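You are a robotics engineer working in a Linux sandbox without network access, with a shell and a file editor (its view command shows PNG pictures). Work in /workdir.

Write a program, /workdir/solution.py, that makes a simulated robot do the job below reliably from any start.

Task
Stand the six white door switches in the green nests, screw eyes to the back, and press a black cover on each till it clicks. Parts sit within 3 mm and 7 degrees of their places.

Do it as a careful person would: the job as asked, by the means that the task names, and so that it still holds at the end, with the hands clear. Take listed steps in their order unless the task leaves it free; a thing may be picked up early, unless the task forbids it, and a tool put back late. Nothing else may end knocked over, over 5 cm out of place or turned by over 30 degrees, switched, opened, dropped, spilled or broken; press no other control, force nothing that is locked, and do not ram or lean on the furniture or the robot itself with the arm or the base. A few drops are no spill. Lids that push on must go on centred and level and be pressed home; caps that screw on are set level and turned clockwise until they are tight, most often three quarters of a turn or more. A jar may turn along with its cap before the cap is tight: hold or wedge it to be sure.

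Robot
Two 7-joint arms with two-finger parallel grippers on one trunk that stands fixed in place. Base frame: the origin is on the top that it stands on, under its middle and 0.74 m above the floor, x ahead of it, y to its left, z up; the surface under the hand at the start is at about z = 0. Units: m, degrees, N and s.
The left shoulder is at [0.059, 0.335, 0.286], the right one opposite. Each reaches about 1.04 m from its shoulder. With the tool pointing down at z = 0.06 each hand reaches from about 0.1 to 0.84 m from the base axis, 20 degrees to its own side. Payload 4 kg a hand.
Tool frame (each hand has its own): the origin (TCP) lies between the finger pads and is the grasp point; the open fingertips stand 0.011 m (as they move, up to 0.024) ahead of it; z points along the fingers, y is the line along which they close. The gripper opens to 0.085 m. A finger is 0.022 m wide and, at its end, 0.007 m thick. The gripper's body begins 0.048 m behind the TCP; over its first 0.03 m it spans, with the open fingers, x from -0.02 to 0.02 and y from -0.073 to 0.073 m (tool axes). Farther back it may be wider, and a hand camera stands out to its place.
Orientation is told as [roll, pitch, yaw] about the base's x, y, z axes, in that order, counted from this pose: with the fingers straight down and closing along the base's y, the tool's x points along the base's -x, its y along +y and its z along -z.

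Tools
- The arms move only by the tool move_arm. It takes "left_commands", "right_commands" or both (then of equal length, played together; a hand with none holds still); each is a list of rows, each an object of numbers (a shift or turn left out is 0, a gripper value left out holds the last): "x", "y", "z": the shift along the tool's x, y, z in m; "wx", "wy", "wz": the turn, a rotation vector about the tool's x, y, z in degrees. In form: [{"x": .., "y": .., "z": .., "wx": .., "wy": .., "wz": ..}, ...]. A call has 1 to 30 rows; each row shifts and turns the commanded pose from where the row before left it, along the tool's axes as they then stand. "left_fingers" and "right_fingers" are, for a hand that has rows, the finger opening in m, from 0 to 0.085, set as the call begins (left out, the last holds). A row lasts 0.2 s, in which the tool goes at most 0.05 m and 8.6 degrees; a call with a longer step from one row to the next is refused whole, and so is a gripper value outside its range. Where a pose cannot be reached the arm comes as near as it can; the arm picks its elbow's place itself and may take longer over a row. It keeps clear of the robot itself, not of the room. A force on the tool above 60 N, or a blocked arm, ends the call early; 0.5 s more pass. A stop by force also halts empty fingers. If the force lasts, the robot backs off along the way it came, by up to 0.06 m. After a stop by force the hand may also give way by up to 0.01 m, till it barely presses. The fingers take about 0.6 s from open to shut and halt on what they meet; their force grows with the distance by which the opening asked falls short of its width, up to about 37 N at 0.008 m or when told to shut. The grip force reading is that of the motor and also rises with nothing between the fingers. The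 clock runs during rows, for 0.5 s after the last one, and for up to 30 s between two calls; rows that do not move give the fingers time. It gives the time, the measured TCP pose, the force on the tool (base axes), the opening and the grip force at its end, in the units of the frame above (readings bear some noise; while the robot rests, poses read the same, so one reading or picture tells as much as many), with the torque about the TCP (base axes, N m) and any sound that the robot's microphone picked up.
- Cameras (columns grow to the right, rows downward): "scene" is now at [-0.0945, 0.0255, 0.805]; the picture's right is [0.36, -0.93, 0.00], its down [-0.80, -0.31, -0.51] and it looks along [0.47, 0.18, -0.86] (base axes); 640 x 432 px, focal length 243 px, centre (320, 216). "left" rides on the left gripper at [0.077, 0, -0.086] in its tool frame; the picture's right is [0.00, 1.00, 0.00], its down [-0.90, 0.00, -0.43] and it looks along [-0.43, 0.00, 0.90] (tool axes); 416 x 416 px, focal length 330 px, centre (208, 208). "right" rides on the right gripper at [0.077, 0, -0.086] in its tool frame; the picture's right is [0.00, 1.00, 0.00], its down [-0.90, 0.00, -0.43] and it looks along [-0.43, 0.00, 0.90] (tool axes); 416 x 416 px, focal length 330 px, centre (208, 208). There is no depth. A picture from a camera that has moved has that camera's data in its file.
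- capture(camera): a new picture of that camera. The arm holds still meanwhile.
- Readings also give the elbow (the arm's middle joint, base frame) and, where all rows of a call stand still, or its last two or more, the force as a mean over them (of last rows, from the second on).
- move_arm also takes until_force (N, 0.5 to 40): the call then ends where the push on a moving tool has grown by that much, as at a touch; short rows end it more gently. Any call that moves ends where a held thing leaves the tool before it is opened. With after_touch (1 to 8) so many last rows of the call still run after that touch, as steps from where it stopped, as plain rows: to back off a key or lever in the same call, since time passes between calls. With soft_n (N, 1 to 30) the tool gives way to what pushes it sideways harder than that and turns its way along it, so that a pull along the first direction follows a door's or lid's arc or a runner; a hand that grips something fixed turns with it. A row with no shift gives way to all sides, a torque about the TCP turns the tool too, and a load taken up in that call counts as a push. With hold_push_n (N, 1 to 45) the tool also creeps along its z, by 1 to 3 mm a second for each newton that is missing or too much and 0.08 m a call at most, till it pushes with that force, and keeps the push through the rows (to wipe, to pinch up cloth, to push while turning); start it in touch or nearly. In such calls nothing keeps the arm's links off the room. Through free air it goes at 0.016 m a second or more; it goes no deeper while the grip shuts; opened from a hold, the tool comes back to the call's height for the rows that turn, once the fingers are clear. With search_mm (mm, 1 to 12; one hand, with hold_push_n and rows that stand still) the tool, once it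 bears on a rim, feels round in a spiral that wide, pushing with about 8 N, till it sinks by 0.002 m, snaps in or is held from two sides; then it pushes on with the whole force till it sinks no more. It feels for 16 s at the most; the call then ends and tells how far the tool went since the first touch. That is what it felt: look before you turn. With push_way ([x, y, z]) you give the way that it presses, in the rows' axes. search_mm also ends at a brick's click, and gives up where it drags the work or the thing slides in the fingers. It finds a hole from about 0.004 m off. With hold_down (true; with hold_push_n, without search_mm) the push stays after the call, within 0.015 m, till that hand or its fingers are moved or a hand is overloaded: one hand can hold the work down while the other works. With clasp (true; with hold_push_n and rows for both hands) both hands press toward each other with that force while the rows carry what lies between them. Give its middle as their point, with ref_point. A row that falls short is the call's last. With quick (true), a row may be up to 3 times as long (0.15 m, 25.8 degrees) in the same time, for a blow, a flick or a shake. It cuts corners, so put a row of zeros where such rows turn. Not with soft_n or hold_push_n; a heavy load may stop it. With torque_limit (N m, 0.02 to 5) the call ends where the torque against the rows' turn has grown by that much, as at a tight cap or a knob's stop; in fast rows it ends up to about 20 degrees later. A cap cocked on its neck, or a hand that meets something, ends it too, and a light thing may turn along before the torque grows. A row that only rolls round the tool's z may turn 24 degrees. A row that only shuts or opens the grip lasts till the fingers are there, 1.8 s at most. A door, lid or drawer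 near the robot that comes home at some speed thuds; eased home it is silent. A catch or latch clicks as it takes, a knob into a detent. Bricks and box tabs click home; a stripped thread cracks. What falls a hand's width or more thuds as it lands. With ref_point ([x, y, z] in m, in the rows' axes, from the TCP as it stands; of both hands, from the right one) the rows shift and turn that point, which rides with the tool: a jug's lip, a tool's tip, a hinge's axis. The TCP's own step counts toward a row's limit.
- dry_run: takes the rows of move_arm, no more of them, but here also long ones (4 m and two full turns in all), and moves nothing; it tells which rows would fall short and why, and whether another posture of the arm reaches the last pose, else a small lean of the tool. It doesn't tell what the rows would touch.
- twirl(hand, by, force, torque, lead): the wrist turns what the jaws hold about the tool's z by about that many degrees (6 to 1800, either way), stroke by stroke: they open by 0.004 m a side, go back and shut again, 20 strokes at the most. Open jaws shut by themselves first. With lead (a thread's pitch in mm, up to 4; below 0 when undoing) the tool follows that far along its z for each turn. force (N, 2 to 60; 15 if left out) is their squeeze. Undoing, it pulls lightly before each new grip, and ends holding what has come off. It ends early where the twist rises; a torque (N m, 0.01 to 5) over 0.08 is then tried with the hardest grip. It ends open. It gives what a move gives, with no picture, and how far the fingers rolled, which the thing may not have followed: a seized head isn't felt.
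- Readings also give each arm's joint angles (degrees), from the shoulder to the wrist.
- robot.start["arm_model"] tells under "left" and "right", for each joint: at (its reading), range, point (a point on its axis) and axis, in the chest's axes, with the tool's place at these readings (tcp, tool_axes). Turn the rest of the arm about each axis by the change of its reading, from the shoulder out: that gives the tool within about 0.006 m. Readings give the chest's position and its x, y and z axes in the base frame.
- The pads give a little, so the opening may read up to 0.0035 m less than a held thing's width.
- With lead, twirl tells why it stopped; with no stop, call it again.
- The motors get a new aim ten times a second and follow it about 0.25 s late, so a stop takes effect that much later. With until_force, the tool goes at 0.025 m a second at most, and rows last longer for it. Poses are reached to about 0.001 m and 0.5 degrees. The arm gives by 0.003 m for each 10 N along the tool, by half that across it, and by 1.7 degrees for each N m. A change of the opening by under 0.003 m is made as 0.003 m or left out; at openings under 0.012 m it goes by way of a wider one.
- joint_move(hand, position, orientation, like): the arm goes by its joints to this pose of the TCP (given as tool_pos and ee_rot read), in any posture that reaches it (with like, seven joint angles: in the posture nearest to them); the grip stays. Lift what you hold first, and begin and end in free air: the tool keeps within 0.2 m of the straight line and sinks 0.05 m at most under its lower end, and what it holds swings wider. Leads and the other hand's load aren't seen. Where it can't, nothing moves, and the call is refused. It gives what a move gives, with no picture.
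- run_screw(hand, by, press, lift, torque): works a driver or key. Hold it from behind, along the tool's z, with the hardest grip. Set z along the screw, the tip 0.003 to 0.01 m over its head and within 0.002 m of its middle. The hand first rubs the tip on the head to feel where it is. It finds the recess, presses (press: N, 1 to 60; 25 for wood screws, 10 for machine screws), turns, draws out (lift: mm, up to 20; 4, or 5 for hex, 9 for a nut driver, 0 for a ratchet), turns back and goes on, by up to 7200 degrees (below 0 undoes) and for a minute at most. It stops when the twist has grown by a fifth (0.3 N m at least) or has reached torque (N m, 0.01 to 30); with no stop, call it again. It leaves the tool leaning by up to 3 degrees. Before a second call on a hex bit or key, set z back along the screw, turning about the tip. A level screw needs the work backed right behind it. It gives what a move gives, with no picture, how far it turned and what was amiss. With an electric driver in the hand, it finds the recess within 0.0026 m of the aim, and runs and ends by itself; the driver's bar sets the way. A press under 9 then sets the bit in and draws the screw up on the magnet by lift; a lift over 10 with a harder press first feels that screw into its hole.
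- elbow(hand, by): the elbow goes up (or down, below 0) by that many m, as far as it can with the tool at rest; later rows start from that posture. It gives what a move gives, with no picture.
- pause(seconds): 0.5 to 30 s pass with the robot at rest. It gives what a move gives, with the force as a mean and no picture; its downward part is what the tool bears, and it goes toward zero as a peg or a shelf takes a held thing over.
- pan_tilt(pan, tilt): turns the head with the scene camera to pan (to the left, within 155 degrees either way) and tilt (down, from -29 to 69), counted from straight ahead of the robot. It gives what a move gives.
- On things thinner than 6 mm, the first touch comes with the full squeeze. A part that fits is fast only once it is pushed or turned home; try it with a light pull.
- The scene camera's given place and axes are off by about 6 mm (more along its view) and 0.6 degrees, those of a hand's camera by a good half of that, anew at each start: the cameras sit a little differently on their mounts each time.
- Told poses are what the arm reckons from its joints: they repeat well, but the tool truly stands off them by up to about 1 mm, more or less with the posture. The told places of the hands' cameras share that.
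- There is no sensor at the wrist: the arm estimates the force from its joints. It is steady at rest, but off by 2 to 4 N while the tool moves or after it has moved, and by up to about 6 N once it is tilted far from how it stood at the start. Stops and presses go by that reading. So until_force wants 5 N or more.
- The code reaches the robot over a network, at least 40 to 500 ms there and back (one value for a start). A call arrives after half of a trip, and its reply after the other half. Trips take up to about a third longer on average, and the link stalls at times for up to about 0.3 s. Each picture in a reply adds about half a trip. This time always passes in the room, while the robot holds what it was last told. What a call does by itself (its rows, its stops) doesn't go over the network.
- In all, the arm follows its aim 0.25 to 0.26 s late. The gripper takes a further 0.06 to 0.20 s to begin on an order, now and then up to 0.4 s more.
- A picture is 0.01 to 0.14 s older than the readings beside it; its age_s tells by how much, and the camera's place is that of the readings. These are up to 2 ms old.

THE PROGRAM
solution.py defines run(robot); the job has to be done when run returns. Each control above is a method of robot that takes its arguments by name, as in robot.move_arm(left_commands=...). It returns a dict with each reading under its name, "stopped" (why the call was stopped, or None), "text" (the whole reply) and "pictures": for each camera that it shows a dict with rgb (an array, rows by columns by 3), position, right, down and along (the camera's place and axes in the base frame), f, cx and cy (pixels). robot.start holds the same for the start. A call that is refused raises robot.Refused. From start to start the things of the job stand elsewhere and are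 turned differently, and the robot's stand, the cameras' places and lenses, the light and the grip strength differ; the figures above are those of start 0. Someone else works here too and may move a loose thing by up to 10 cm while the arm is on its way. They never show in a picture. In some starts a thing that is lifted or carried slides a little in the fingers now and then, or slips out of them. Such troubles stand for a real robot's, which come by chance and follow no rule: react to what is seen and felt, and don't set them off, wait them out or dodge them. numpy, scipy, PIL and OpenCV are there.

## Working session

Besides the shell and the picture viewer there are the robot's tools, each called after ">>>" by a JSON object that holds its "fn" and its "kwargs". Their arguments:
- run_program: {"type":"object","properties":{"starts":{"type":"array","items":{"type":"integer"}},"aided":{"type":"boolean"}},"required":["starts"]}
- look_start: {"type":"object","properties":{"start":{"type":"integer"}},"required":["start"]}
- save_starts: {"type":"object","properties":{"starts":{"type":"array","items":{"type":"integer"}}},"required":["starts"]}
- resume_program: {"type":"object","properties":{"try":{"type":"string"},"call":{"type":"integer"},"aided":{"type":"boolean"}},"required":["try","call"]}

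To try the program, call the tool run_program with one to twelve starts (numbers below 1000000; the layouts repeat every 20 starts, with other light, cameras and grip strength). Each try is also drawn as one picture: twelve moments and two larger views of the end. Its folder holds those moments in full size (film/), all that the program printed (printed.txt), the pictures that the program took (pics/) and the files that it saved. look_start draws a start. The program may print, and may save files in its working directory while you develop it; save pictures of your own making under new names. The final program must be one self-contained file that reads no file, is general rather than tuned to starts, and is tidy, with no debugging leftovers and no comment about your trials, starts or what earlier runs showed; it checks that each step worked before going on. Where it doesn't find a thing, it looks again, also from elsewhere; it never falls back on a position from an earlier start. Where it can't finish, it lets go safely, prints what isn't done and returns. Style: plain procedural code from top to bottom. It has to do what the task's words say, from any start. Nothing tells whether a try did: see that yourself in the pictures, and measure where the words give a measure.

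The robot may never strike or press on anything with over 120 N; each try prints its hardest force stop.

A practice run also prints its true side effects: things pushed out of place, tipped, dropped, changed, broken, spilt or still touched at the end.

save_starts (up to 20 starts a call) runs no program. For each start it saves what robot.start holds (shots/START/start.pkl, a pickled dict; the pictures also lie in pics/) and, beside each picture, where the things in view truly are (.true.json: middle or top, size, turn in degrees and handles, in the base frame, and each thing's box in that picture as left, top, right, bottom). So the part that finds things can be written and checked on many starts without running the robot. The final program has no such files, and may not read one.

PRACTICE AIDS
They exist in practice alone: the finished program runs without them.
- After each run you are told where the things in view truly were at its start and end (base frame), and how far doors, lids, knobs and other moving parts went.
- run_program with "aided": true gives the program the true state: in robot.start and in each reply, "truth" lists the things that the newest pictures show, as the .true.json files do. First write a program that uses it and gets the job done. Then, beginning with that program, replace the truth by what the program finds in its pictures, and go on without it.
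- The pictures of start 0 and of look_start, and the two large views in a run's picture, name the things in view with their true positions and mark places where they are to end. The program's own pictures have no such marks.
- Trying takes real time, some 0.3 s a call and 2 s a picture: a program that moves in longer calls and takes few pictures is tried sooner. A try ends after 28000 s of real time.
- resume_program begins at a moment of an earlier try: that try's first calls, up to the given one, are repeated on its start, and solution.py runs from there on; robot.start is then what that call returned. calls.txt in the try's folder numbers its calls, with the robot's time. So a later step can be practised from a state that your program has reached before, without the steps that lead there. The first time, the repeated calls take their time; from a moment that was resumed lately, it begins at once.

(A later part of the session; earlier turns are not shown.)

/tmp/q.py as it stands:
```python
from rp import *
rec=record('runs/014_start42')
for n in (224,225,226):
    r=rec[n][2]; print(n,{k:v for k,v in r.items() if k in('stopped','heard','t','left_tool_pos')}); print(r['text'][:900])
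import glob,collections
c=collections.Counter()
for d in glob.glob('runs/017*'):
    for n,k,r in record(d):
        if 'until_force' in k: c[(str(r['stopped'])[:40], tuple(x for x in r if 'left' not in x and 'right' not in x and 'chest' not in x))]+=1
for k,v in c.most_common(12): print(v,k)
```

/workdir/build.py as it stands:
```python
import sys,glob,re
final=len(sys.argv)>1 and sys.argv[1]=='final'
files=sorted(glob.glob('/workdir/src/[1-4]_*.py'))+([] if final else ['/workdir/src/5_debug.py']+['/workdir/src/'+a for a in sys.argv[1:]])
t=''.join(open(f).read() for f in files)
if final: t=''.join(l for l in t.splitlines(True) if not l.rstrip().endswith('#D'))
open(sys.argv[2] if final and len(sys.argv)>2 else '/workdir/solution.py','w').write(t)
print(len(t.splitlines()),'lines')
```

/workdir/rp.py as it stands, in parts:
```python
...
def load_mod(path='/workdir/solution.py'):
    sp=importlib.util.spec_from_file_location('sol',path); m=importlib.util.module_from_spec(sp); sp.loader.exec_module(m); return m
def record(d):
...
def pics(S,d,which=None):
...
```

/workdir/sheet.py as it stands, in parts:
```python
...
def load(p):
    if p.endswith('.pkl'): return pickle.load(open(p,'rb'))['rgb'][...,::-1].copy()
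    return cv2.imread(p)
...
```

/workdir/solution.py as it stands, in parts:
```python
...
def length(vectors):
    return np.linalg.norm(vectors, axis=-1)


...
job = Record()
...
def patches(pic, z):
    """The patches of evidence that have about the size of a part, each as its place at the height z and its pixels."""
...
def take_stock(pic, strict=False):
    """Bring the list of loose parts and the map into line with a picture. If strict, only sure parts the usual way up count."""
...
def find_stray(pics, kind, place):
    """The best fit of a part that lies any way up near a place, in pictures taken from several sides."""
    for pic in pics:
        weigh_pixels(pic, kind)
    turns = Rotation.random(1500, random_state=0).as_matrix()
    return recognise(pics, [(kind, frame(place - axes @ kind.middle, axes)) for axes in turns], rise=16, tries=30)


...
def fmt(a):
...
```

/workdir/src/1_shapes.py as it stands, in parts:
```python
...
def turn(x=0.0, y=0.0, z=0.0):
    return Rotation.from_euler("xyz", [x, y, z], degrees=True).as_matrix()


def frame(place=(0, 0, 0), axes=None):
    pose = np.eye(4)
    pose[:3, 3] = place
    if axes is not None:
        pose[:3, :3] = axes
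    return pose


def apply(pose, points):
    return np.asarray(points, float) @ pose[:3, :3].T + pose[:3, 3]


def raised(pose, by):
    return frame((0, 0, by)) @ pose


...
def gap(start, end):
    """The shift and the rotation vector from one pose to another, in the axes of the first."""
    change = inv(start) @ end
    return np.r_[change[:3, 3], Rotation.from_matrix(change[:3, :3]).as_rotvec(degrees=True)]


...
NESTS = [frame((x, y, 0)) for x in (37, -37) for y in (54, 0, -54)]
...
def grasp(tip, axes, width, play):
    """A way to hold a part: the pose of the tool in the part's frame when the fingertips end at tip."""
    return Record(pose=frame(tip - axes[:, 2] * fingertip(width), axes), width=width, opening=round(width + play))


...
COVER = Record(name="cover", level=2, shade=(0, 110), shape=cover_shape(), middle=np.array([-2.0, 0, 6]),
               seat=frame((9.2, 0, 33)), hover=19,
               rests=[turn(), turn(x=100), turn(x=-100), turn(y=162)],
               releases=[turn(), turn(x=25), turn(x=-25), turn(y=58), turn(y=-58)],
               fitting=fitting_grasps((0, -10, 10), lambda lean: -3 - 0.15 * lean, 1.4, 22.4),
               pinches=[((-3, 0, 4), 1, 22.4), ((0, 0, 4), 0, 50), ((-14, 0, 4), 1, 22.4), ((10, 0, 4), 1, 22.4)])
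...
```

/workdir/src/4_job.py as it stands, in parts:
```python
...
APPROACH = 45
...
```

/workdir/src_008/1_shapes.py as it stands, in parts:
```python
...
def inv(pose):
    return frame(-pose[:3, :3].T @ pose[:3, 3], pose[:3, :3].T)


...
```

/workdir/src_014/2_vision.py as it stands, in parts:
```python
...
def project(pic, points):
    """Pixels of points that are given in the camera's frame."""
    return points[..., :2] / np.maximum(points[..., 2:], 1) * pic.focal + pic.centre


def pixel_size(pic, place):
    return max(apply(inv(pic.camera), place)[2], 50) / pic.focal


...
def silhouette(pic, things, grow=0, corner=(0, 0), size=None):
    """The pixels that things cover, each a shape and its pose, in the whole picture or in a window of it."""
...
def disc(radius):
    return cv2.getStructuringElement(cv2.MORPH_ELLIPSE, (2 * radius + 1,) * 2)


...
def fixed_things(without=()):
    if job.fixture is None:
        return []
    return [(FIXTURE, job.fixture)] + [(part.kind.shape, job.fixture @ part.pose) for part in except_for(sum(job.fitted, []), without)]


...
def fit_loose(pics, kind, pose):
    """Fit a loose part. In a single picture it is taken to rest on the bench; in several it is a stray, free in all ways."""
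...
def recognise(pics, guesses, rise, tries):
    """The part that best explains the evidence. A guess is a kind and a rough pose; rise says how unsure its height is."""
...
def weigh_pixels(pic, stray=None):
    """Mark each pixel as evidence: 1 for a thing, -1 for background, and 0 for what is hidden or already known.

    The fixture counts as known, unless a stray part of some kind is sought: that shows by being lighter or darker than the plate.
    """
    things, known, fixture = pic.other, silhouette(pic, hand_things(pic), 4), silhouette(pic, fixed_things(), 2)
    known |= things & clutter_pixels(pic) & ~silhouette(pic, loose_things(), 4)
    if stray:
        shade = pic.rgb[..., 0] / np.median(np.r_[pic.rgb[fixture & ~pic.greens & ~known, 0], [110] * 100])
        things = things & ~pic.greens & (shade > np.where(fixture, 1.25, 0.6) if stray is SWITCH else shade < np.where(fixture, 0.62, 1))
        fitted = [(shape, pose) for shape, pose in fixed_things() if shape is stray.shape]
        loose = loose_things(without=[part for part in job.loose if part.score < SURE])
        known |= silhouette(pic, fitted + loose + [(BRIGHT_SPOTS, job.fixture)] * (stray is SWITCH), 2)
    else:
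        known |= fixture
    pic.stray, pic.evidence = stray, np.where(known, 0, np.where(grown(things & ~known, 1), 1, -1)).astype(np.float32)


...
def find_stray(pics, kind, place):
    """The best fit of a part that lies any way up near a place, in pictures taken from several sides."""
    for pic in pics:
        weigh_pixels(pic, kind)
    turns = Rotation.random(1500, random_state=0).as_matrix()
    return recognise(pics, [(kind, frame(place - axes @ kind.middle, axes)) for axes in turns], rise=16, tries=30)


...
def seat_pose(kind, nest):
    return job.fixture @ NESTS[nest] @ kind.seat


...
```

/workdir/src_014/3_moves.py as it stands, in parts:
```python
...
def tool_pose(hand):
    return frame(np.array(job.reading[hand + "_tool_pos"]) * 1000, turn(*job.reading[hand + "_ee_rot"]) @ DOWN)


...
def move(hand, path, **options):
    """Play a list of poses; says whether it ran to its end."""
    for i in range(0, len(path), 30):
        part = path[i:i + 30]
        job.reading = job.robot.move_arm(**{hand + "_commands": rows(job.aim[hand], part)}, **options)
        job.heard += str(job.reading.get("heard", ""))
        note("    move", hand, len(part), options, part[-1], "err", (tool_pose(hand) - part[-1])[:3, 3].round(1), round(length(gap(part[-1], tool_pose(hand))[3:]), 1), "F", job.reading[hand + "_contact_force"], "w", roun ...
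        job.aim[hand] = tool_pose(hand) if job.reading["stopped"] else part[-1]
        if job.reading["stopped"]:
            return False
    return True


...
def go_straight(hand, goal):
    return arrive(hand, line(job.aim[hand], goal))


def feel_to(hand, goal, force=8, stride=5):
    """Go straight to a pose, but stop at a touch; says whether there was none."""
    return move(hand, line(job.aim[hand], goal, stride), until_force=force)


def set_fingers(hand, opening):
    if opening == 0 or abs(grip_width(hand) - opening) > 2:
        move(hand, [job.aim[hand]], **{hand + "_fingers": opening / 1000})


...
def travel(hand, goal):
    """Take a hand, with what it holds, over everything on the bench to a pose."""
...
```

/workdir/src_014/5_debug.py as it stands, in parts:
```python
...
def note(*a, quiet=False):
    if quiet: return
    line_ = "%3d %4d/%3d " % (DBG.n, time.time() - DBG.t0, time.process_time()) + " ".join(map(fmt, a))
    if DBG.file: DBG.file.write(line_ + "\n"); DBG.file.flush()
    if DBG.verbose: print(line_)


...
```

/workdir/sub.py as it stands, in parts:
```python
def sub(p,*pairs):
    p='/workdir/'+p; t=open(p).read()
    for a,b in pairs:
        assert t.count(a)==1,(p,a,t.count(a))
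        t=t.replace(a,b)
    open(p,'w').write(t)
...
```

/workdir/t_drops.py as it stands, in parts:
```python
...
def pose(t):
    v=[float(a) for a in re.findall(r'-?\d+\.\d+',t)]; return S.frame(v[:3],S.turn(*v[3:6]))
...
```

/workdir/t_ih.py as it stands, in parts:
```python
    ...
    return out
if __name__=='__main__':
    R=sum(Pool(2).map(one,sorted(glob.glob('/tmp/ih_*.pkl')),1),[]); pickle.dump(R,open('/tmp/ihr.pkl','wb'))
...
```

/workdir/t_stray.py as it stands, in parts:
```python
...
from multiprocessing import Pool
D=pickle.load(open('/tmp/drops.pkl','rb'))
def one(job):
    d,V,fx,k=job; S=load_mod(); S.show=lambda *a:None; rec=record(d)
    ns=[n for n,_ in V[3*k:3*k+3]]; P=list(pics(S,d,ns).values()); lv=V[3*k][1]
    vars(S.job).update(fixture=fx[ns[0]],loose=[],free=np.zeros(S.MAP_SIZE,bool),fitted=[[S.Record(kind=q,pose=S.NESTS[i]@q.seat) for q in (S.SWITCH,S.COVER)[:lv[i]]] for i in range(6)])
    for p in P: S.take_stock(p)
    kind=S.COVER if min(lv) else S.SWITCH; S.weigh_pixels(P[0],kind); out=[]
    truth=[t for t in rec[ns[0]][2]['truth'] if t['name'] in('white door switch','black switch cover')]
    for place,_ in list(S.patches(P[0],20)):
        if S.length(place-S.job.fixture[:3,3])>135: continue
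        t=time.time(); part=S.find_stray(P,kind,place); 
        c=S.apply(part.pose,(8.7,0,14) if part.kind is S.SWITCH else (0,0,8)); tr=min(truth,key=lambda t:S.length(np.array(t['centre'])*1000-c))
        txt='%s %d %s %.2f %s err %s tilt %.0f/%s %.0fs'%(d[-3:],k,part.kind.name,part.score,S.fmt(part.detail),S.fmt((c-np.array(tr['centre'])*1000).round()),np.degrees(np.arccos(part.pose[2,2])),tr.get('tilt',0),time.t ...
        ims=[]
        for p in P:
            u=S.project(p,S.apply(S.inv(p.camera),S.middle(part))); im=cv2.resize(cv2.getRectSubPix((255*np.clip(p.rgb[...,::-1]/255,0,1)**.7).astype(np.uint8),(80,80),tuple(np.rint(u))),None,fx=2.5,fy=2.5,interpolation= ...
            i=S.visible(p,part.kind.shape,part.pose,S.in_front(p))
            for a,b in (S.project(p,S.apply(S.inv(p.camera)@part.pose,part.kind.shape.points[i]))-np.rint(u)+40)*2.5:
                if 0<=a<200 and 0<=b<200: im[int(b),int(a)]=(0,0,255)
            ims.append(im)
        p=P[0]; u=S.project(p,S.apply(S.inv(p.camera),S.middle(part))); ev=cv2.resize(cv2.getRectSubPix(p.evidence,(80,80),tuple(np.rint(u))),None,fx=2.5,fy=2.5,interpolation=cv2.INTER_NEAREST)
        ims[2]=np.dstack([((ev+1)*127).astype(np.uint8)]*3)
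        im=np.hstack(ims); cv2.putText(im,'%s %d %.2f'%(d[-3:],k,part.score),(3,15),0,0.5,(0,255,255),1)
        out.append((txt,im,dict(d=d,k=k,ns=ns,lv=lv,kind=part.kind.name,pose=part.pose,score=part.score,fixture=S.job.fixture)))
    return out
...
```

View /workdir/v/a.png

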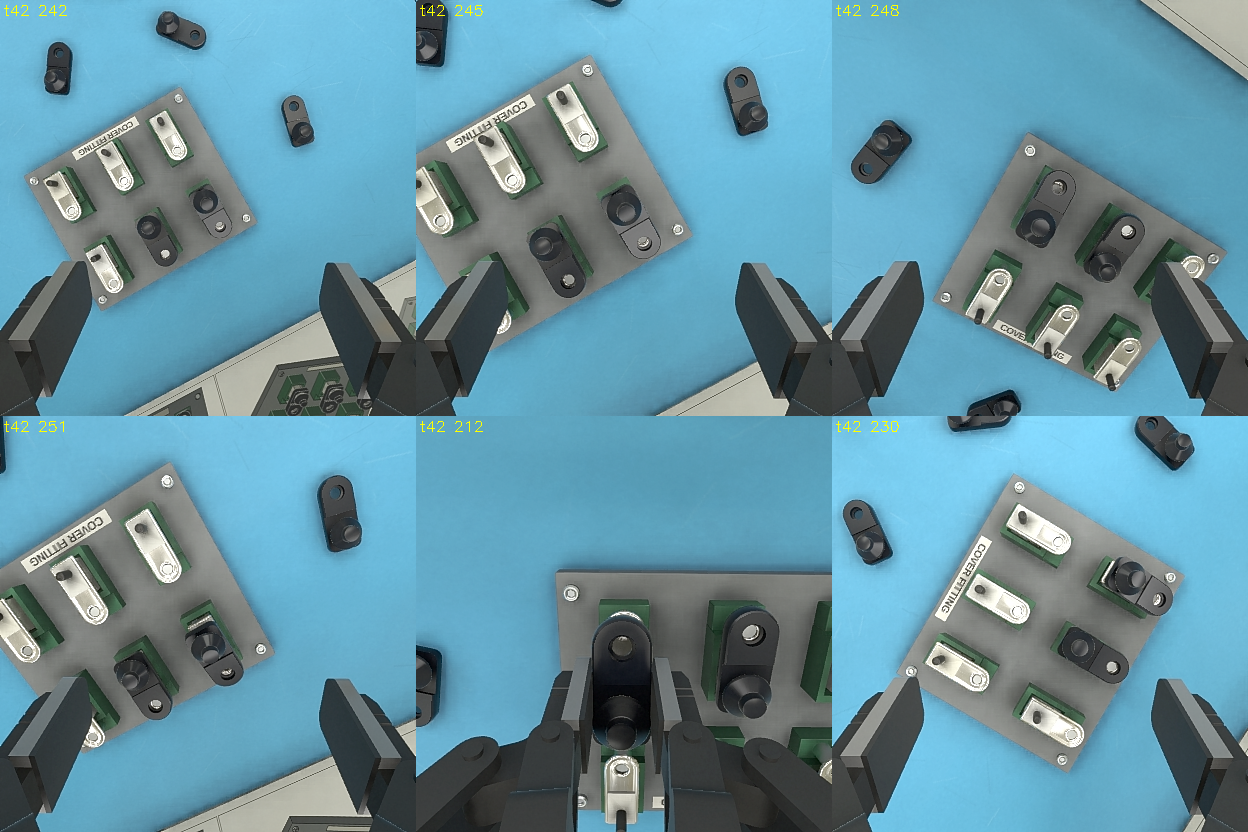

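```bash
cd /workdir; cp /tmp/q.py q.py; python3 q.py
```

```text
224 {'stopped': None, 't': 300.1, 'left_tool_pos': [0.3586, 0.284, 0.0602]}
t: 300.1
left_tool_pos: [0.3586, 0.284, 0.0602]
left_ee_rot: [-0.3, 15.5, 179.8]
left_contact_force: [1.2, 1.1, 3.6]
left_ft_torque: [-0.25, 0.39, 0.04]
left_grip_width: 0.0225
left_grasp_force: 31.8
left_joint angles: [-36.9, 63.5, -86.1, 145.3, 92.9, 71.2, -110.4]
left_elbow: [0.3521, 0.5631, 0.479]
left hand out of reach, approached as far as the arm can: row 9 (row 9: joint 4 at its end (1 is at the shoulder); short by 0.006 m and 0.0 degrees)
right_tool_pos: [0.4411, -0.3297, 0.3396]
right_ee_rot: [0.1, 0.1, 179.9]
right_contact_force: [0.4, -1.2, 2.7]
right_ft_torque: [0.31, -0.11, -0.08]
right_grip_width: 0.0336
right_grasp_force: 0.0
right_joint angles: [40.1, 11.8, 50.2, 91.0, -9.1, 81.4, 10.7]
right_elbow: [0.134, -0.277, 0.6971]
left joints allow a turn about the tool's z of: [280.0, -60.0]
chest position: [0.0001, 0.0001, 0.2856]
chest axes: [[1.0, 0.0, 0.0], [0.0, 1.0, 0.0],
225 {'stopped': None, 't': 301.2, 'left_tool_pos': [0.3586, 0.2841, 0.0602]}
t: 301.2
left_tool_pos: [0.3586, 0.2841, 0.0602]
left_ee_rot: [-0.1, 15.0, 179.8]
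left_contact_force: [0.5, 3.6, 1.7]
left_mean force: [0.68, 3.01, 2.13]
left_ft_torque: [-0.55, 0.25, -0.07]
left_grip_width: 0.0375
left_grasp_force: 0.1
left_joint angles: [-37.3, 63.6, -86.2, 144.9, 92.2, 71.0, -109.4]
left_elbow: [0.351, 0.565, 0.4791]
right_tool_pos: [0.4411, -0.3296, 0.3396]
right_ee_rot: [0.1, 0.0, 179.9]
right_contact_force: [0.4, -1.1, 2.8]
right_mean force: [0.41, -1.12, 2.74]
right_ft_torque: [0.32, -0.13, -0.08]
right_grip_width: 0.0336
right_grasp_force: 0.0
right_joint angles: [40.1, 11.8, 50.2, 91.0, -9.1, 81.4, 10.7]
right_elbow: [0.134, -0.277, 0.6971]
left joints allow a turn about the tool's z of: [280.0, -60.0]
chest position: [0.0001, 0.0001, 0.2856]
chest axes: [[1.0, 0.0, 0.0], [0.0, 1.0, 0.0], [0.0, 0.0, 1.0]]
head pan, tilt: [11.7, 50.9]
226 {'stopped': None, 't': 302.5, 'left_tool_pos': [0.3586, 0.2834, 0.1054]}
t: 302.5
left_tool_pos: [0.3586, 0.2834, 0.1054]
left_ee_rot: [-0.2, 15.0, 179.8]
left_contact_force: [2.1, 3.6, 2.2]
left_ft_torque: [-0.51, 0.47, -0.19]
left_grip_width: 0.0375
left_grasp_force: 0.1
left_joint angles: [-42.0, 56.9, -94.4, 141.6, 80.9, 69.6, -101.5]
left_elbow: [0.3109, 0.573, 0.5211]
right_tool_pos: [0.4411, -0.3296, 0.3396]
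right_ee_rot: [0.1, 0.0, 179.9]
right_contact_force: [0.4, -1.1, 2.8]
right_ft_torque: [0.32, -0.11, -0.07]
right_grip_width: 0.0336
right_grasp_force: 0.0
right_joint angles: [40.1, 11.8, 50.2, 91.0, -9.1, 81.4, 10.7]
right_elbow: [0.134, -0.277, 0.6971]
left joints allow a turn about the tool's z of: [290.0, -240.0]
chest position: [0.0001, 0.0001, 0.2856]
chest axes: [[1.0, 0.0, 0.0], [0.0, 1.0, 0.0], [0.0, 0.0, 1.0]]
head pan, tilt: [11.7, 50.9]
267 ('None', ('stopped', 'text', 't', 'head pan, tilt', 'truth', 'pictures'))
17 ('None', ('stopped', 'text', 't', 'head pan, tilt', 'heard', 'truth', 'pictures'))
8 ('stopped in row 6 (left hand): the force ', ('stopped', 'text', 't', 'head pan, tilt', 'truth', 'pictures'))
4 ('stopped in row 5 (right hand): the force', ('stopped', 'text', 't', 'head pan, tilt', 'heard', 'truth', 'pictures'))
2 ('stopped in row 6 (right hand): the force', ('stopped', 'text', 't', 'head pan, tilt', 'truth', 'pictures'))
1 ('stopped in row 5 (left hand): the force ', ('stopped', 'text', 't', 'head pan, tilt', 'heard', 'truth', 'pictures'))
1 ('stopped in row 5 (left hand): the force ', ('stopped', 'text', 't', 'head pan, tilt', 'truth', 'pictures'))
```

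```bash
cd /workdir; cat > q.py <<'E'
import pickle,glob,collections
c=collections.Counter()
for d in sorted(glob.glob('runs/01*')+glob.glob('runs/009*')):
    try: f=open(d+'/record.pkl','rb')
    except: continue
    i=0
    while True:
        try: n,k,r=pickle.load(f)
        except Exception: break
        for key in r:
            if n=='move_arm' and ('reach' in key or 'short' in key):
                print(d,i,len(k.get('left_commands') or k.get('right_commands')),[x for x in k if 'comm' not in x],key[:30],str(r[key])[:130])
            if n=='move_arm': c[key]+=1
        if n=='move_arm' and r['stopped'] and 'grew' not in r['stopped'] and 'grown' not in r['stopped']: c[r['stopped'][:90]]+=1
        i+=1
for k,v in c.items(): print(v,k)
E
python3 q.py | cut -c1-230 | head -90
```

```text
runs/014_start42 214 2 [] left hand out of reach, approa row 1 (row 1: joint 4 at its end (1 is at the shoulder); short by 0.005 m and 1.0 degrees)
runs/014_start42 224 20 ['until_force'] left hand out of reach, approa row 9 (row 9: joint 4 at its end (1 is at the shoulder); short by 0.006 m and 0.0 degrees)
runs/017_start158 281 3 [] right hand out of reach, appro row 2 (row 2: the arm would meet the robot's body; short by 0.011 m and 0.0 degrees)
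runs/017_start158 282 2 [] right hand out of reach, appro row 1 (row 1: the arm would meet the robot's body; short by 0.011 m and 0.0 degrees)
runs/017_start158 283 2 [] right hand out of reach, appro row 1 (row 1: the arm would meet the robot's body; short by 0.011 m and 0.0 degrees)
10988 stopped
10988 text
10988 t
10988 left_tool_pos
10988 left_ee_rot
10988 left_contact_force
10988 left_ft_torque
10988 left_grip_width
10988 left_grasp_force
10988 left_joint angles
10988 left_elbow
10988 right_tool_pos
10988 right_ee_rot
10988 right_contact_force
10988 right_ft_torque
10988 right_grip_width
10988 right_grasp_force
10988 right_joint angles
10988 right_elbow
5962 right joints allow a turn about the tool's z of
10988 chest position
10988 chest axes
10988 head pan, tilt
10988 pictures
5026 left joints allow a turn about the tool's z of
2233 left_mean force
2233 right_mean force
62 stopped in row 6 (left hand)
62 stopped in row 6 (left hand): the force on the tool changed by as much as was asked; the c
280 heard
11 stopped in row 6 (right hand)
10 stopped in row 6 (right hand): the force on the tool changed by as much as was asked; the 
1 stopped in row 15 (left hand)
1 stopped in row 15 (left hand): the held thing left the tool; the commanded pose is now the
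27 stopped in row 5 (left hand)
14 stopped in row 5 (left hand): the force on the tool changed by as much as was asked; the c
1 stopped in row 10 (left hand)
1 stopped in row 10 (left hand): the held thing left the tool; the commanded pose is now the
34 stopped in row 5 (right hand)
12 stopped in row 5 (right hand): the force on the tool changed by as much as was asked; the 
14 stopped in row 12 (right hand)
14 stopped in row 12 (right hand): the force on the tool changed by as much as was asked; the
5863 truth
4 stopped in row 12 (left hand)
4 stopped in row 12 (left hand): the force on the tool changed by as much as was asked; the 
1 the right upper arm leant on something, up to 18 N
1 the right upper arm leant on something, up to 9 N
2 left hand out of reach, approached as far as the arm can
1 stopped in row 4 (right hand)
1 stopped in row 4 (right hand): the force on the tool changed by as much as was asked; the 
1 stopped in row 22 (left hand)
1 stopped in row 22 (left hand): the held thing left the tool; the commanded pose is now the
17 the left tool went since the first touch
13 stopped in row 5 (left hand): it sank and bears again, or is held from two sides; the comm
28 the right tool went since the first touch
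22 stopped in row 5 (right hand): it sank and bears again, or is held from two sides; the com
1 stopped in row 17 (left hand)
1 stopped in row 17 (left hand): the held thing left the tool; the commanded pose is now the
1 stopped in row 6 (right hand): the held thing left the tool; the commanded pose is now the
3 right hand out of reach, approached as far as the arm can
```

```bash
cd /workdir; grep -l "leant on" runs/*/log.txt; grep -h -B3 -A3 "leant on" runs/*/log.txt | cut -c1-210; sed -n '/^ *27[0-9] /,/^ *289 /p' runs/017_start158/log.txt | cut -c1-220 | head -20
```

```text
272  623/ 50   refit fixture 0.76 <316.3 129.9 0.4|-0.0 0.1 -0.0>
272  623/ 50   in nest cover 3 0.71 (0.38 0.5 0.38 0.68 0.52 0.15)
272  623/ 50   level 3 0.0 41 1544
273  624/ 50 PLAN cover right nest 4 part <157.2 313.4 0.0|0.0 0.0 -44.2> tool <157.1 313.5 27.4|180.0 10.0 -44.2> to <288.6 129.9 33.5|-0.0 0.1 -0.0> 22.4 37 lean 10 10
277  635/ 52   see cover 0.72 [0.77 [0.63 0.99 0.03] -0.2] <157.4 313.5 0.0|0.0 0.0 -43.8>
277  635/ 52   see switch 0.46 [0.29 [0.92 1.0 0.06] 0.1] <20.1 410.2 10.9|95.0 0.0 -126.7>
280  641/ 52   grip 22.4 41.4 err (0.1 0.7 0.7)
281  642/ 52     move right 3 {} <157.3 313.7 72.4|180.0 10.0 -43.8> err (0.3 0.2 -10.7) 0.1 F [-1.1 -1.0 0.4] w 22.4 None 
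282  643/ 52     move right 2 {} <157.3 313.7 72.4|180.0 10.0 -43.8> err (0.1 0.2 -11.1) 0.1 F [-1.1 -1.0 0.2] w 22.4 None 
283  645/ 52     move right 2 {} <157.3 313.7 72.4|180.0 10.0 -43.8> err (0.1 0.3 -11) 0.1 F [-1.1 -1.0 0.3] w 22.4 None 
287  653/ 52   in hand [0.67 (-0.4 -0.1 -0.1 0 0.2 0.1)] [0.67 (-0.4 -0.1 -0 0 0.3 0)] 
287  653/ 53   refit fixture 0.74 <316.9 129.8 -0.1|0.0 0.0 -0.0>
289  657/ 53 AIM cover right (0 -0 0)
```

```bash
cd /workdir; cat > q.py <<'E'
import pickle,glob,collections
for d in sorted(glob.glob('runs/0*')):
    try: f=open(d+'/record.pkl','rb')
    except: continue
    i=0
    while True:
        try: n,k,r=pickle.load(f)
        except Exception: break
        if 'leant' in str(r.get('text','')): print(d,i,n,r['stopped'],r.get('right_tool_pos'),r.get('right_ee_rot'),r.get('right_elbow'),r.get('right_joint angles'),r.get('left_tool_pos'),r.get('left_elbow'))
        i+=1
E
python3 q.py | cut -c1-330
```

```text
runs/007_start4 181 move_arm stopped in row 3 (right hand): the arm was blocked (hand on the other arm); the commanded pose is now the measured one [0.318, 0.2808, 0.0554] [-1.8, -30.6, 1.4] [0.183, 0.0189, 0.486] [71.5, 62.0, -20.9, 63.4, 55.6, 65.7, 71.1] [0.3508, 0.5737, 0.3405] [0.1099, 0.377, 0.7011]
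runs/007_start4 183 move_arm None [0.3477, 0.2873, 0.0783] [0.3, -11.7, -0.1] [0.2617, -0.013, 0.476] [58.5, 63.6, -32.2, 51.2, 42.4, 70.8, 91.6] [0.3509, 0.5736, 0.3407] [0.1099, 0.377, 0.7011]
runs/011_start128 1314 move_arm None [0.3378, -0.4566, 0.1435] [0.1, 10.2, 120.2] [0.1118, -0.583, 0.6189] [-76.0, 38.6, -85.5, 131.5, -119.9, -58.7, 73.6] [0.3509, 0.5738, 0.3402] [0.2431, 0.277, 0.6608]
runs/011_start128 1317 move_arm None [0.3281, -0.4514, 0.1424] [0.1, 9.8, -0.2] [0.1531, -0.502, 0.6579] [-59.3, 28.4, -52.1, 118.7, -151.7, -56.9, -9.9] [0.3508, 0.5739, 0.3403] [0.2431, 0.2777, 0.661]
```

```bash
cd /workdir; cat > q.py <<'E'
from rp import *
S=load_mod(); S.show=lambda *a:None
d='runs/014_start42'
P=pics(S,d,[242,245,248,251])
fx=S.frame((316.8,230.3,0.9))
vars(S.job).update(fixture=fx,loose=[],free=np.zeros(S.MAP_SIZE,bool),clutter=np.zeros(S.MAP_SIZE,bool),fitted=[[S.Record(kind=q,pose=S.NESTS[i]@q.seat) for q in (S.SWITCH,S.COVER)[:1+(i==1)]] for i in range(6)])
ims=[]
for n,p in P.items():
    S.weigh_pixels(p,S.COVER)
    u=np.rint(S.project(p,S.apply(S.inv(p.camera),(362,284,40))))
    fixture=S.silhouette(p,S.fixed_things(),2)
    ref=np.median(p.rgb[fixture&~p.greens],0)
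    crop=lambda a:cv2.resize(cv2.getRectSubPix(a.astype(np.float32),(90,90),tuple(u)),None,fx=3,fy=3,interpolation=cv2.INTER_NEAREST)
    rel=p.rgb/ref
    g=lambda a:np.dstack([np.clip(a,0,255).astype(np.uint8)]*3)
    ims.append(np.hstack([np.clip(crop(p.rgb)[...,::-1]*1.3,0,255).astype(np.uint8),g(crop(rel[...,0])*160),g(128+crop(rel[...,2]/rel[...,0]-1)*600),g((crop(p.evidence)+1)*127)]))
    print(n,ref)
cv2.imwrite('v/a.png',np.vstack(ims))
E
python3 q.py
```

```text
242 [ 98.54174 104.25514 100.66198]
245 [ 97.25839 101.91655  98.55711]
248 [ 95.35711  101.149155  97.91899 ]
251 [100.85658 105.65863 102.52398]
```

View /workdir/v/a.png

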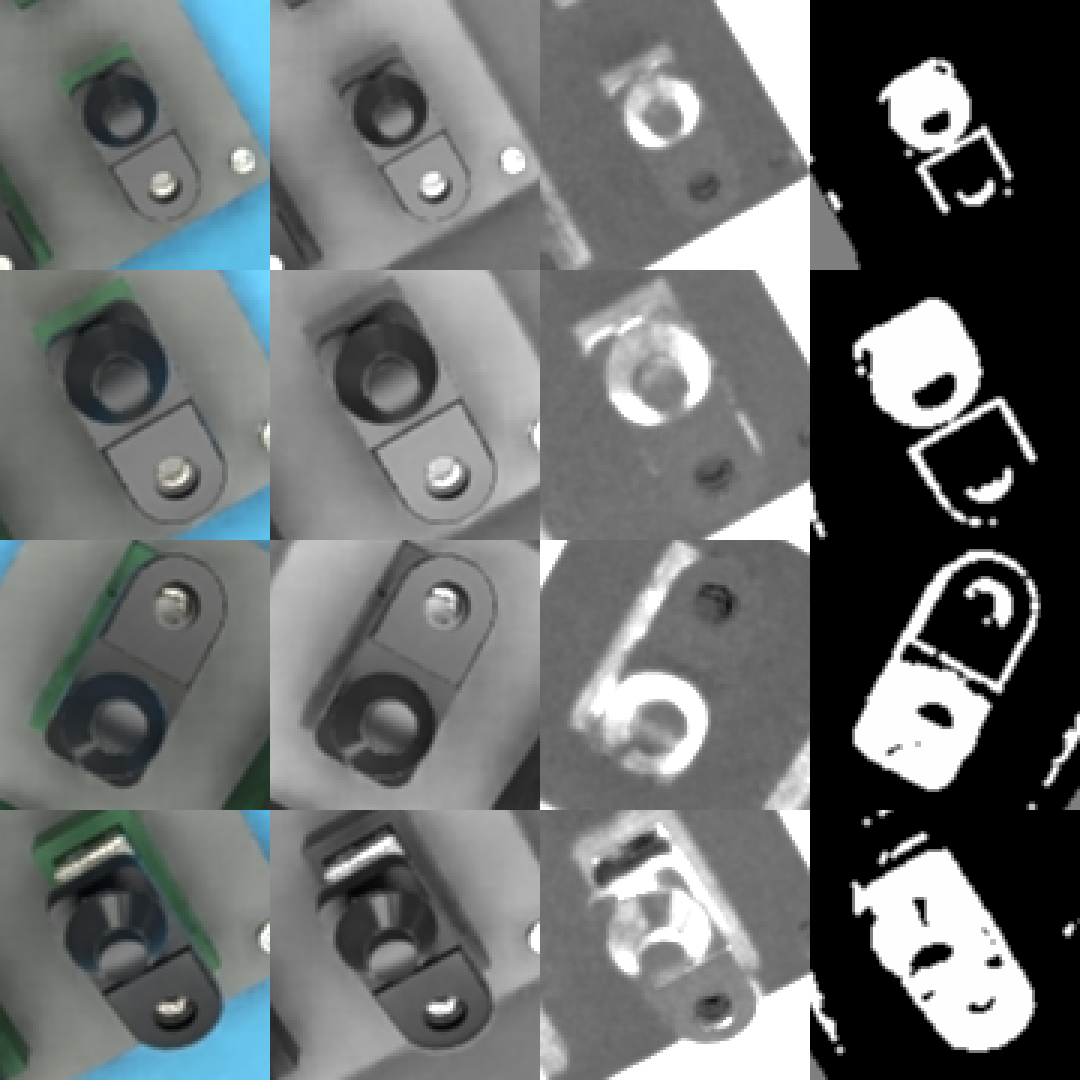

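```bash
cd /workdir; cat > t_stray2.py <<'E'
from rp import *
import time
from multiprocessing import Pool
D=pickle.load(open('/tmp/drops.pkl','rb'))
cases=[]
for d,V,fx in D:
    for k in range(len(V)//3):
        ns=[n for n,_ in V[3*k:3*k+3]]; lv=V[3*k][1]
        if min(lv): cases.append((d,ns,lv,fx[ns[0]]))
def fr(*p):
    m=np.eye(4); m[:3,3]=p; return m
cases.append(('runs/014_start42',[245,248,251],[1,2,1,1,1,1],fr(316.8,230.3,0.9)))
def one(job):
    d,ns,lv,fx=job; S=load_mod(sys.argv[1]); S.show=lambda *a:None; rec=record(d)
    P=list(pics(S,d,ns).values())
    vars(S.job).update(fixture=fx,loose=[],free=np.zeros(S.MAP_SIZE,bool),clutter=np.zeros(S.MAP_SIZE,bool),fitted=[[S.Record(kind=q,pose=S.NESTS[i]@q.seat) for q in (S.SWITCH,S.COVER)[:lv[i]]] for i in range(6)])
    for p in P: S.take_stock(p)
    kind=S.COVER; S.weigh_pixels(P[0],kind); out=[]
    truth=[t for t in rec[ns[0]][2].get('truth',[]) if t['name'] in('black switch cover')] or [dict(centre=[.366,.284,.047])]
    for place,_ in list(S.patches(P[0],20)):
        if S.length(place-S.job.fixture[:3,3])>135: continue
        t=time.time(); part=S.find_stray(P,kind,place); 
        c=S.apply(part.pose,(0,0,8)); tr=min(truth,key=lambda t:S.length(np.array(t['centre'])*1000-c))
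        out.append('%s %d %.2f %s err %s tilt %.0f/%s'%(d[-3:],ns[0],part.score,part.detail[0],S.fmt((c-np.array(tr['centre'])*1000).round()),np.degrees(np.arccos(part.pose[2,2])),tr.get('tilt',0)))
    return out
if __name__=='__main__':
    for t in sum(Pool(2).map(one,cases,1),[]): print(t)
E
python3 build.py; cp solution.py /tmp/base.py; export OMP_NUM_THREADS=1; time python3 t_stray2.py /tmp/base.py > /tmp/base.txt; cat /tmp/base.txt
```

```text
1519 lines
102 167 0.30 0.55 err (1 -2 0) tilt 132/127
102 190 0.10 0.34 err (1 -7 -14) tilt 151/146
102 213 0.35 0.71 err (-0 0 0) tilt 140/146
109 167 0.37 0.6 err (-1 -2 -5) tilt 151/137
109 190 0.40 0.66 err (-1 -1 -4) tilt 140/137
109 213 0.38 0.64 err (-1 -1 -6) tilt 154/137
109 213 0.42 0.7 err (-1 -0 -1) tilt 3/0
114 220 0.56 0.72 err (-1 -0 -1) tilt 159/161
114 243 0.16 0.57 err (-1 1 3) tilt 119/121
114 267 0.19 0.41 err (1 -1 -0) tilt 53/72
t42 245 0.22 0.47 err (-2 -1 -10) tilt 161/0
real	2m31.780s
user	4m36.853s
sys	0m1.178s
```

```bash
cd /workdir; export OMP_NUM_THREADS=1; python3 - <<'E'
t=open('/tmp/base.py').read()
old="""        fitted = [(shape, pose) for shape, pose in fixed_things() if shape is stray.shape]"""
new="""        if stray is COVER:
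            dark = (things & ~known).astype(np.uint8)
            count, labels, stats, _ = cv2.connectedComponentsWithStats(dark)
            radius = round(11 / pixel_size(pic, job.fixture[:3, 3]))
            for label in range(1, count):
                if stats[label, 4] > 150 / pixel_size(pic, job.fixture[:3, 3]) ** 2:
                    things = things | (cv2.morphologyEx((labels == label).astype(np.uint8), cv2.MORPH_CLOSE, disc(radius)) > 0) & pic.other & ~pic.greens
"""+old
open('/tmp/v1.py','w').write(t.replace(old,new))
E
sed -i 's/dark = (things & ~known).astype(np.uint8)/dark = grown(things \& ~known, 1).astype(np.uint8)/' /tmp/v1.py; time python3 t_stray2.py /tmp/v1.py
```

```text
102 167 0.23 0.55 err (0 -2 -2) tilt 136/127
102 190 0.12 0.39 err (-1 -2 -15) tilt 162/146
102 213 0.33 0.71 err (-0 0 0) tilt 140/146
109 167 0.35 0.61 err (-3 -2 -7) tilt 148/137
109 190 0.39 0.66 err (-1 -1 -4) tilt 140/137
109 213 0.38 0.64 err (-1 -1 -6) tilt 150/137
109 213 0.40 0.7 err (-1 -0 -0) tilt 3/0
114 220 0.56 0.72 err (-1 -0 -1) tilt 159/161
114 243 0.16 0.57 err (-1 1 3) tilt 119/121
114 267 0.23 0.4 err (5 -4 -6) tilt 118/72
t42 245 0.29 0.48 err (-2 1 -11) tilt 168/0
real	2m22.946s
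user	4m28.022s
sys	0m1.185s
```

```bash
cd /workdir; export OMP_NUM_THREADS=1; cat > q.py <<'E'
from rp import *
for mod in ('/tmp/base.py','/tmp/v1.py'):
  S=load_mod(mod); S.show=lambda *a:None
  d='runs/014_start42'
  P=list(pics(S,d,[245,248,251]).values())
  fx=S.frame((316.8,230.3,0.9))
  vars(S.job).update(fixture=fx,loose=[],free=np.zeros(S.MAP_SIZE,bool),clutter=np.zeros(S.MAP_SIZE,bool),fitted=[[S.Record(kind=q,pose=S.NESTS[i]@q.seat) for q in (S.SWITCH,S.COVER)[:1+(i==1)]] for i in range(6)])
  for p in P: S.weigh_pixels(p,S.COVER)
  for dz,pitch in ((3,0),(6,10),(9,20),(6,-10),(10,0)):
    part=S.fit_loose(P,S.COVER,S.seat_pose(S.COVER,0)@S.frame((2,0,dz),S.turn(y=pitch)))
    print(dz,pitch,round(part.score,2),S.fmt(part.detail),S.fmt(part.pose))
E
python3 q.py
```

```text
3 0 0.4 [0.78 [0.67 0.55 0.0] [0.68 0.62 0.0] [0.67 0.9 0.04] 32.2] <364.5 284.2 39.6|0.4 17.5 0.5>
6 10 0.4 [0.78 [0.67 0.55 0.0] [0.68 0.62 0.0] [0.67 0.91 0.04] 32.2] <364.5 284.2 39.7|0.4 17.5 0.5>
9 20 0.4 [0.77 [0.68 0.55 0.0] [0.67 0.62 0.0] [0.67 0.91 0.04] 32.1] <364.5 284.2 39.7|0.4 17.7 0.5>
6 -10 0.28 [0.62 [0.5 0.54 0.0] [0.6 0.61 0.0] [0.51 0.87 0.02] 33.6] <364.7 283.9 37.8|-2.2 9.6 0.5>
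10 0 0.4 [0.78 [0.67 0.55 0.0] [0.68 0.62 0.0] [0.67 0.91 0.04] 32.2] <364.5 284.2 39.7|0.4 17.5 0.5>
3 0 0.52 [0.78 [0.67 0.91 0.0] [0.68 0.76 0.0] [0.67 0.98 0.04] 32.2] <364.5 284.2 39.6|0.4 17.5 0.5>
6 10 0.52 [0.78 [0.67 0.91 0.0] [0.68 0.76 0.0] [0.67 0.99 0.04] 32.2] <364.5 284.2 39.7|0.4 17.5 0.5>
9 20 0.52 [0.77 [0.68 0.91 0.0] [0.67 0.76 0.0] [0.67 0.99 0.04] 32.1] <364.5 284.2 39.7|0.4 17.7 0.5>
6 -10 0.36 [0.62 [0.5 0.9 0.0] [0.6 0.76 0.0] [0.51 0.96 0.02] 33.6] <364.7 283.9 37.8|-2.2 9.6 0.5>
10 0 0.52 [0.78 [0.67 0.91 0.0] [0.68 0.76 0.0] [0.67 0.99 0.04] 32.2] <364.5 284.2 39.7|0.4 17.5 0.5>
```

```bash
cd /workdir; cp -r src src_017; cat sub.py; python3 - <<'E'
from sub import *
sub('src/2_vision.py','''    """The best fit of a part that lies any way up near a place, in pictures taken from several sides."""
    for pic in pics:
        weigh_pixels(pic, kind)
    turns = Rotation.random(1500, random_state=0).as_matrix()
    return recognise(pics, [(kind, frame(place - axes @ kind.middle, axes)) for axes in turns], rise=16, tries=30)
''','''    """The best fit, in pictures from several sides, of a part near a place: any way up, or perched over its seat."""
    for pic in pics:
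        weigh_pixels(pic, kind)
    turns = Rotation.random(1500, random_state=0).as_matrix()
    tumbled = recognise(pics, [(kind, frame(place - axes @ kind.middle, axes)) for axes in turns], rise=16, tries=30)
    seat = min((seat_pose(kind, nest) for nest in range(len(NESTS))), key=lambda seat: length(seat[:3, 3] - place))
    perched = [fit_loose(pics, kind, raised(seat, height)) for height in (4, 8, 12)]
    return max([tumbled] + perched, key=lambda part: part.score)
''')
sub('src/3_moves.py','''        job.aim[hand] = tool_pose(hand) if job.reading["stopped"] else part[-1]
        if job.reading["stopped"]:
            return False
    return True
''','''        if job.reading["stopped"] or "out of reach" in job.reading["text"]:
            job.aim[hand] = tool_pose(hand)
            return False
        job.aim[hand] = part[-1]
    return True
''')
E
cat > src/x_perch.py <<'E'


# ---- test: leave some parts perched over their seats
_fit0 = fit
PER = Record(rng=None)


def fit(plan):
    if PER.rng is None:
        PER.rng = np.random.default_rng(int(job.robot.start["pictures"]["scene"]["rgb"].sum()))
        PER.due = {int(PER.rng.integers(0, 6)), int(PER.rng.integers(6, 9)), int(PER.rng.integers(9, 12))}
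    done = sum(map(len, job.fitted))
    if done not in PER.due:
        return _fit0(plan)
    PER.due.discard(done)
    rng, hand, kind = PER.rng, plan.hand, job.held.kind
    put = plan.target @ inv(job.held.pose)
    if not travel(hand, raised(put, APPROACH)):
        return False
    put = frame((rng.choice([-1, 1]) * rng.uniform(2, 5), rng.uniform(-2.5, 2.5), 0)) @ put
    go_straight(hand, raised(put, kind.hover + 4))
    feel_to(hand, raised(put, rng.uniform(5, 12)), stride=4)
    note("DROP", kind.name, "perch", plan.nest, gap(plan.target, tool_pose(hand) @ job.held.pose).round(1))
    set_fingers(hand, job.held.grasp.opening)
    go_straight(hand, raised(job.aim[hand], APPROACH))
    set_fingers(hand, 0)
    return False
E
python3 build.py final /tmp/f.py; awk '{ if (length($0)>120) n++; if (length($0)>130) m++ } END {print n, m}' /tmp/f.py; python3 build.py x_perch.py
```

```text
def sub(p,*pairs):
    p='/workdir/'+p; t=open(p).read()
    for a,b in pairs:
        assert t.count(a)==1,(p,a,t.count(a))
        t=t.replace(a,b)
    open(p,'w').write(t)
def between(p,a,b,new):
    p='/workdir/'+p; t=open(p).read(); i=t.index(a); j=t.index(b,i+1) if b else len(t)
    open(p,'w').write(t[:i]+new+t[j:])
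1397 lines
52 10
1546 linesTraceback (most recent call last):
  File "<stdin>", line 2, in <module>
  File "/workdir/sub.py", line 3, in sub
    for a,b in pairs:
        ^^^
ValueError: too many values to unpack (expected 2)
```

```bash
cd /workdir; python3 - <<'E'
from sub import *
sub('src/2_vision.py',('''    """The best fit of a part that lies any way up near a place, in pictures taken from several sides."""
    for pic in pics:
        weigh_pixels(pic, kind)
    turns = Rotation.random(1500, random_state=0).as_matrix()
    return recognise(pics, [(kind, frame(place - axes @ kind.middle, axes)) for axes in turns], rise=16, tries=30)
''','''    """The best fit, in pictures from several sides, of a part near a place: any way up, or perched over a seat."""
    for pic in pics:
        weigh_pixels(pic, kind)
    turns = Rotation.random(1500, random_state=0).as_matrix()
    tumbled = recognise(pics, [(kind, frame(place - axes @ kind.middle, axes)) for axes in turns], rise=16, tries=30)
    seat = min((seat_pose(kind, nest) for nest in range(len(NESTS))), key=lambda seat: length(seat[:3, 3] - place))
    perched = [fit_loose(pics, kind, raised(seat, height)) for height in (4, 8, 12)]
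    return max([tumbled] + perched, key=lambda part: part.score)
'''))
sub('src/3_moves.py',('''        job.aim[hand] = tool_pose(hand) if job.reading["stopped"] else part[-1]
        if job.reading["stopped"]:
            return False
    return True
''','''        if job.reading["stopped"] or "out of reach" in job.reading["text"]:
            job.aim[hand] = tool_pose(hand)
            return False
        job.aim[hand] = part[-1]
    return True
'''))
E
python3 build.py x_perch.py; python3 -c "import ast;ast.parse(open('solution.py').read())"
```

```text
1550 lines
```

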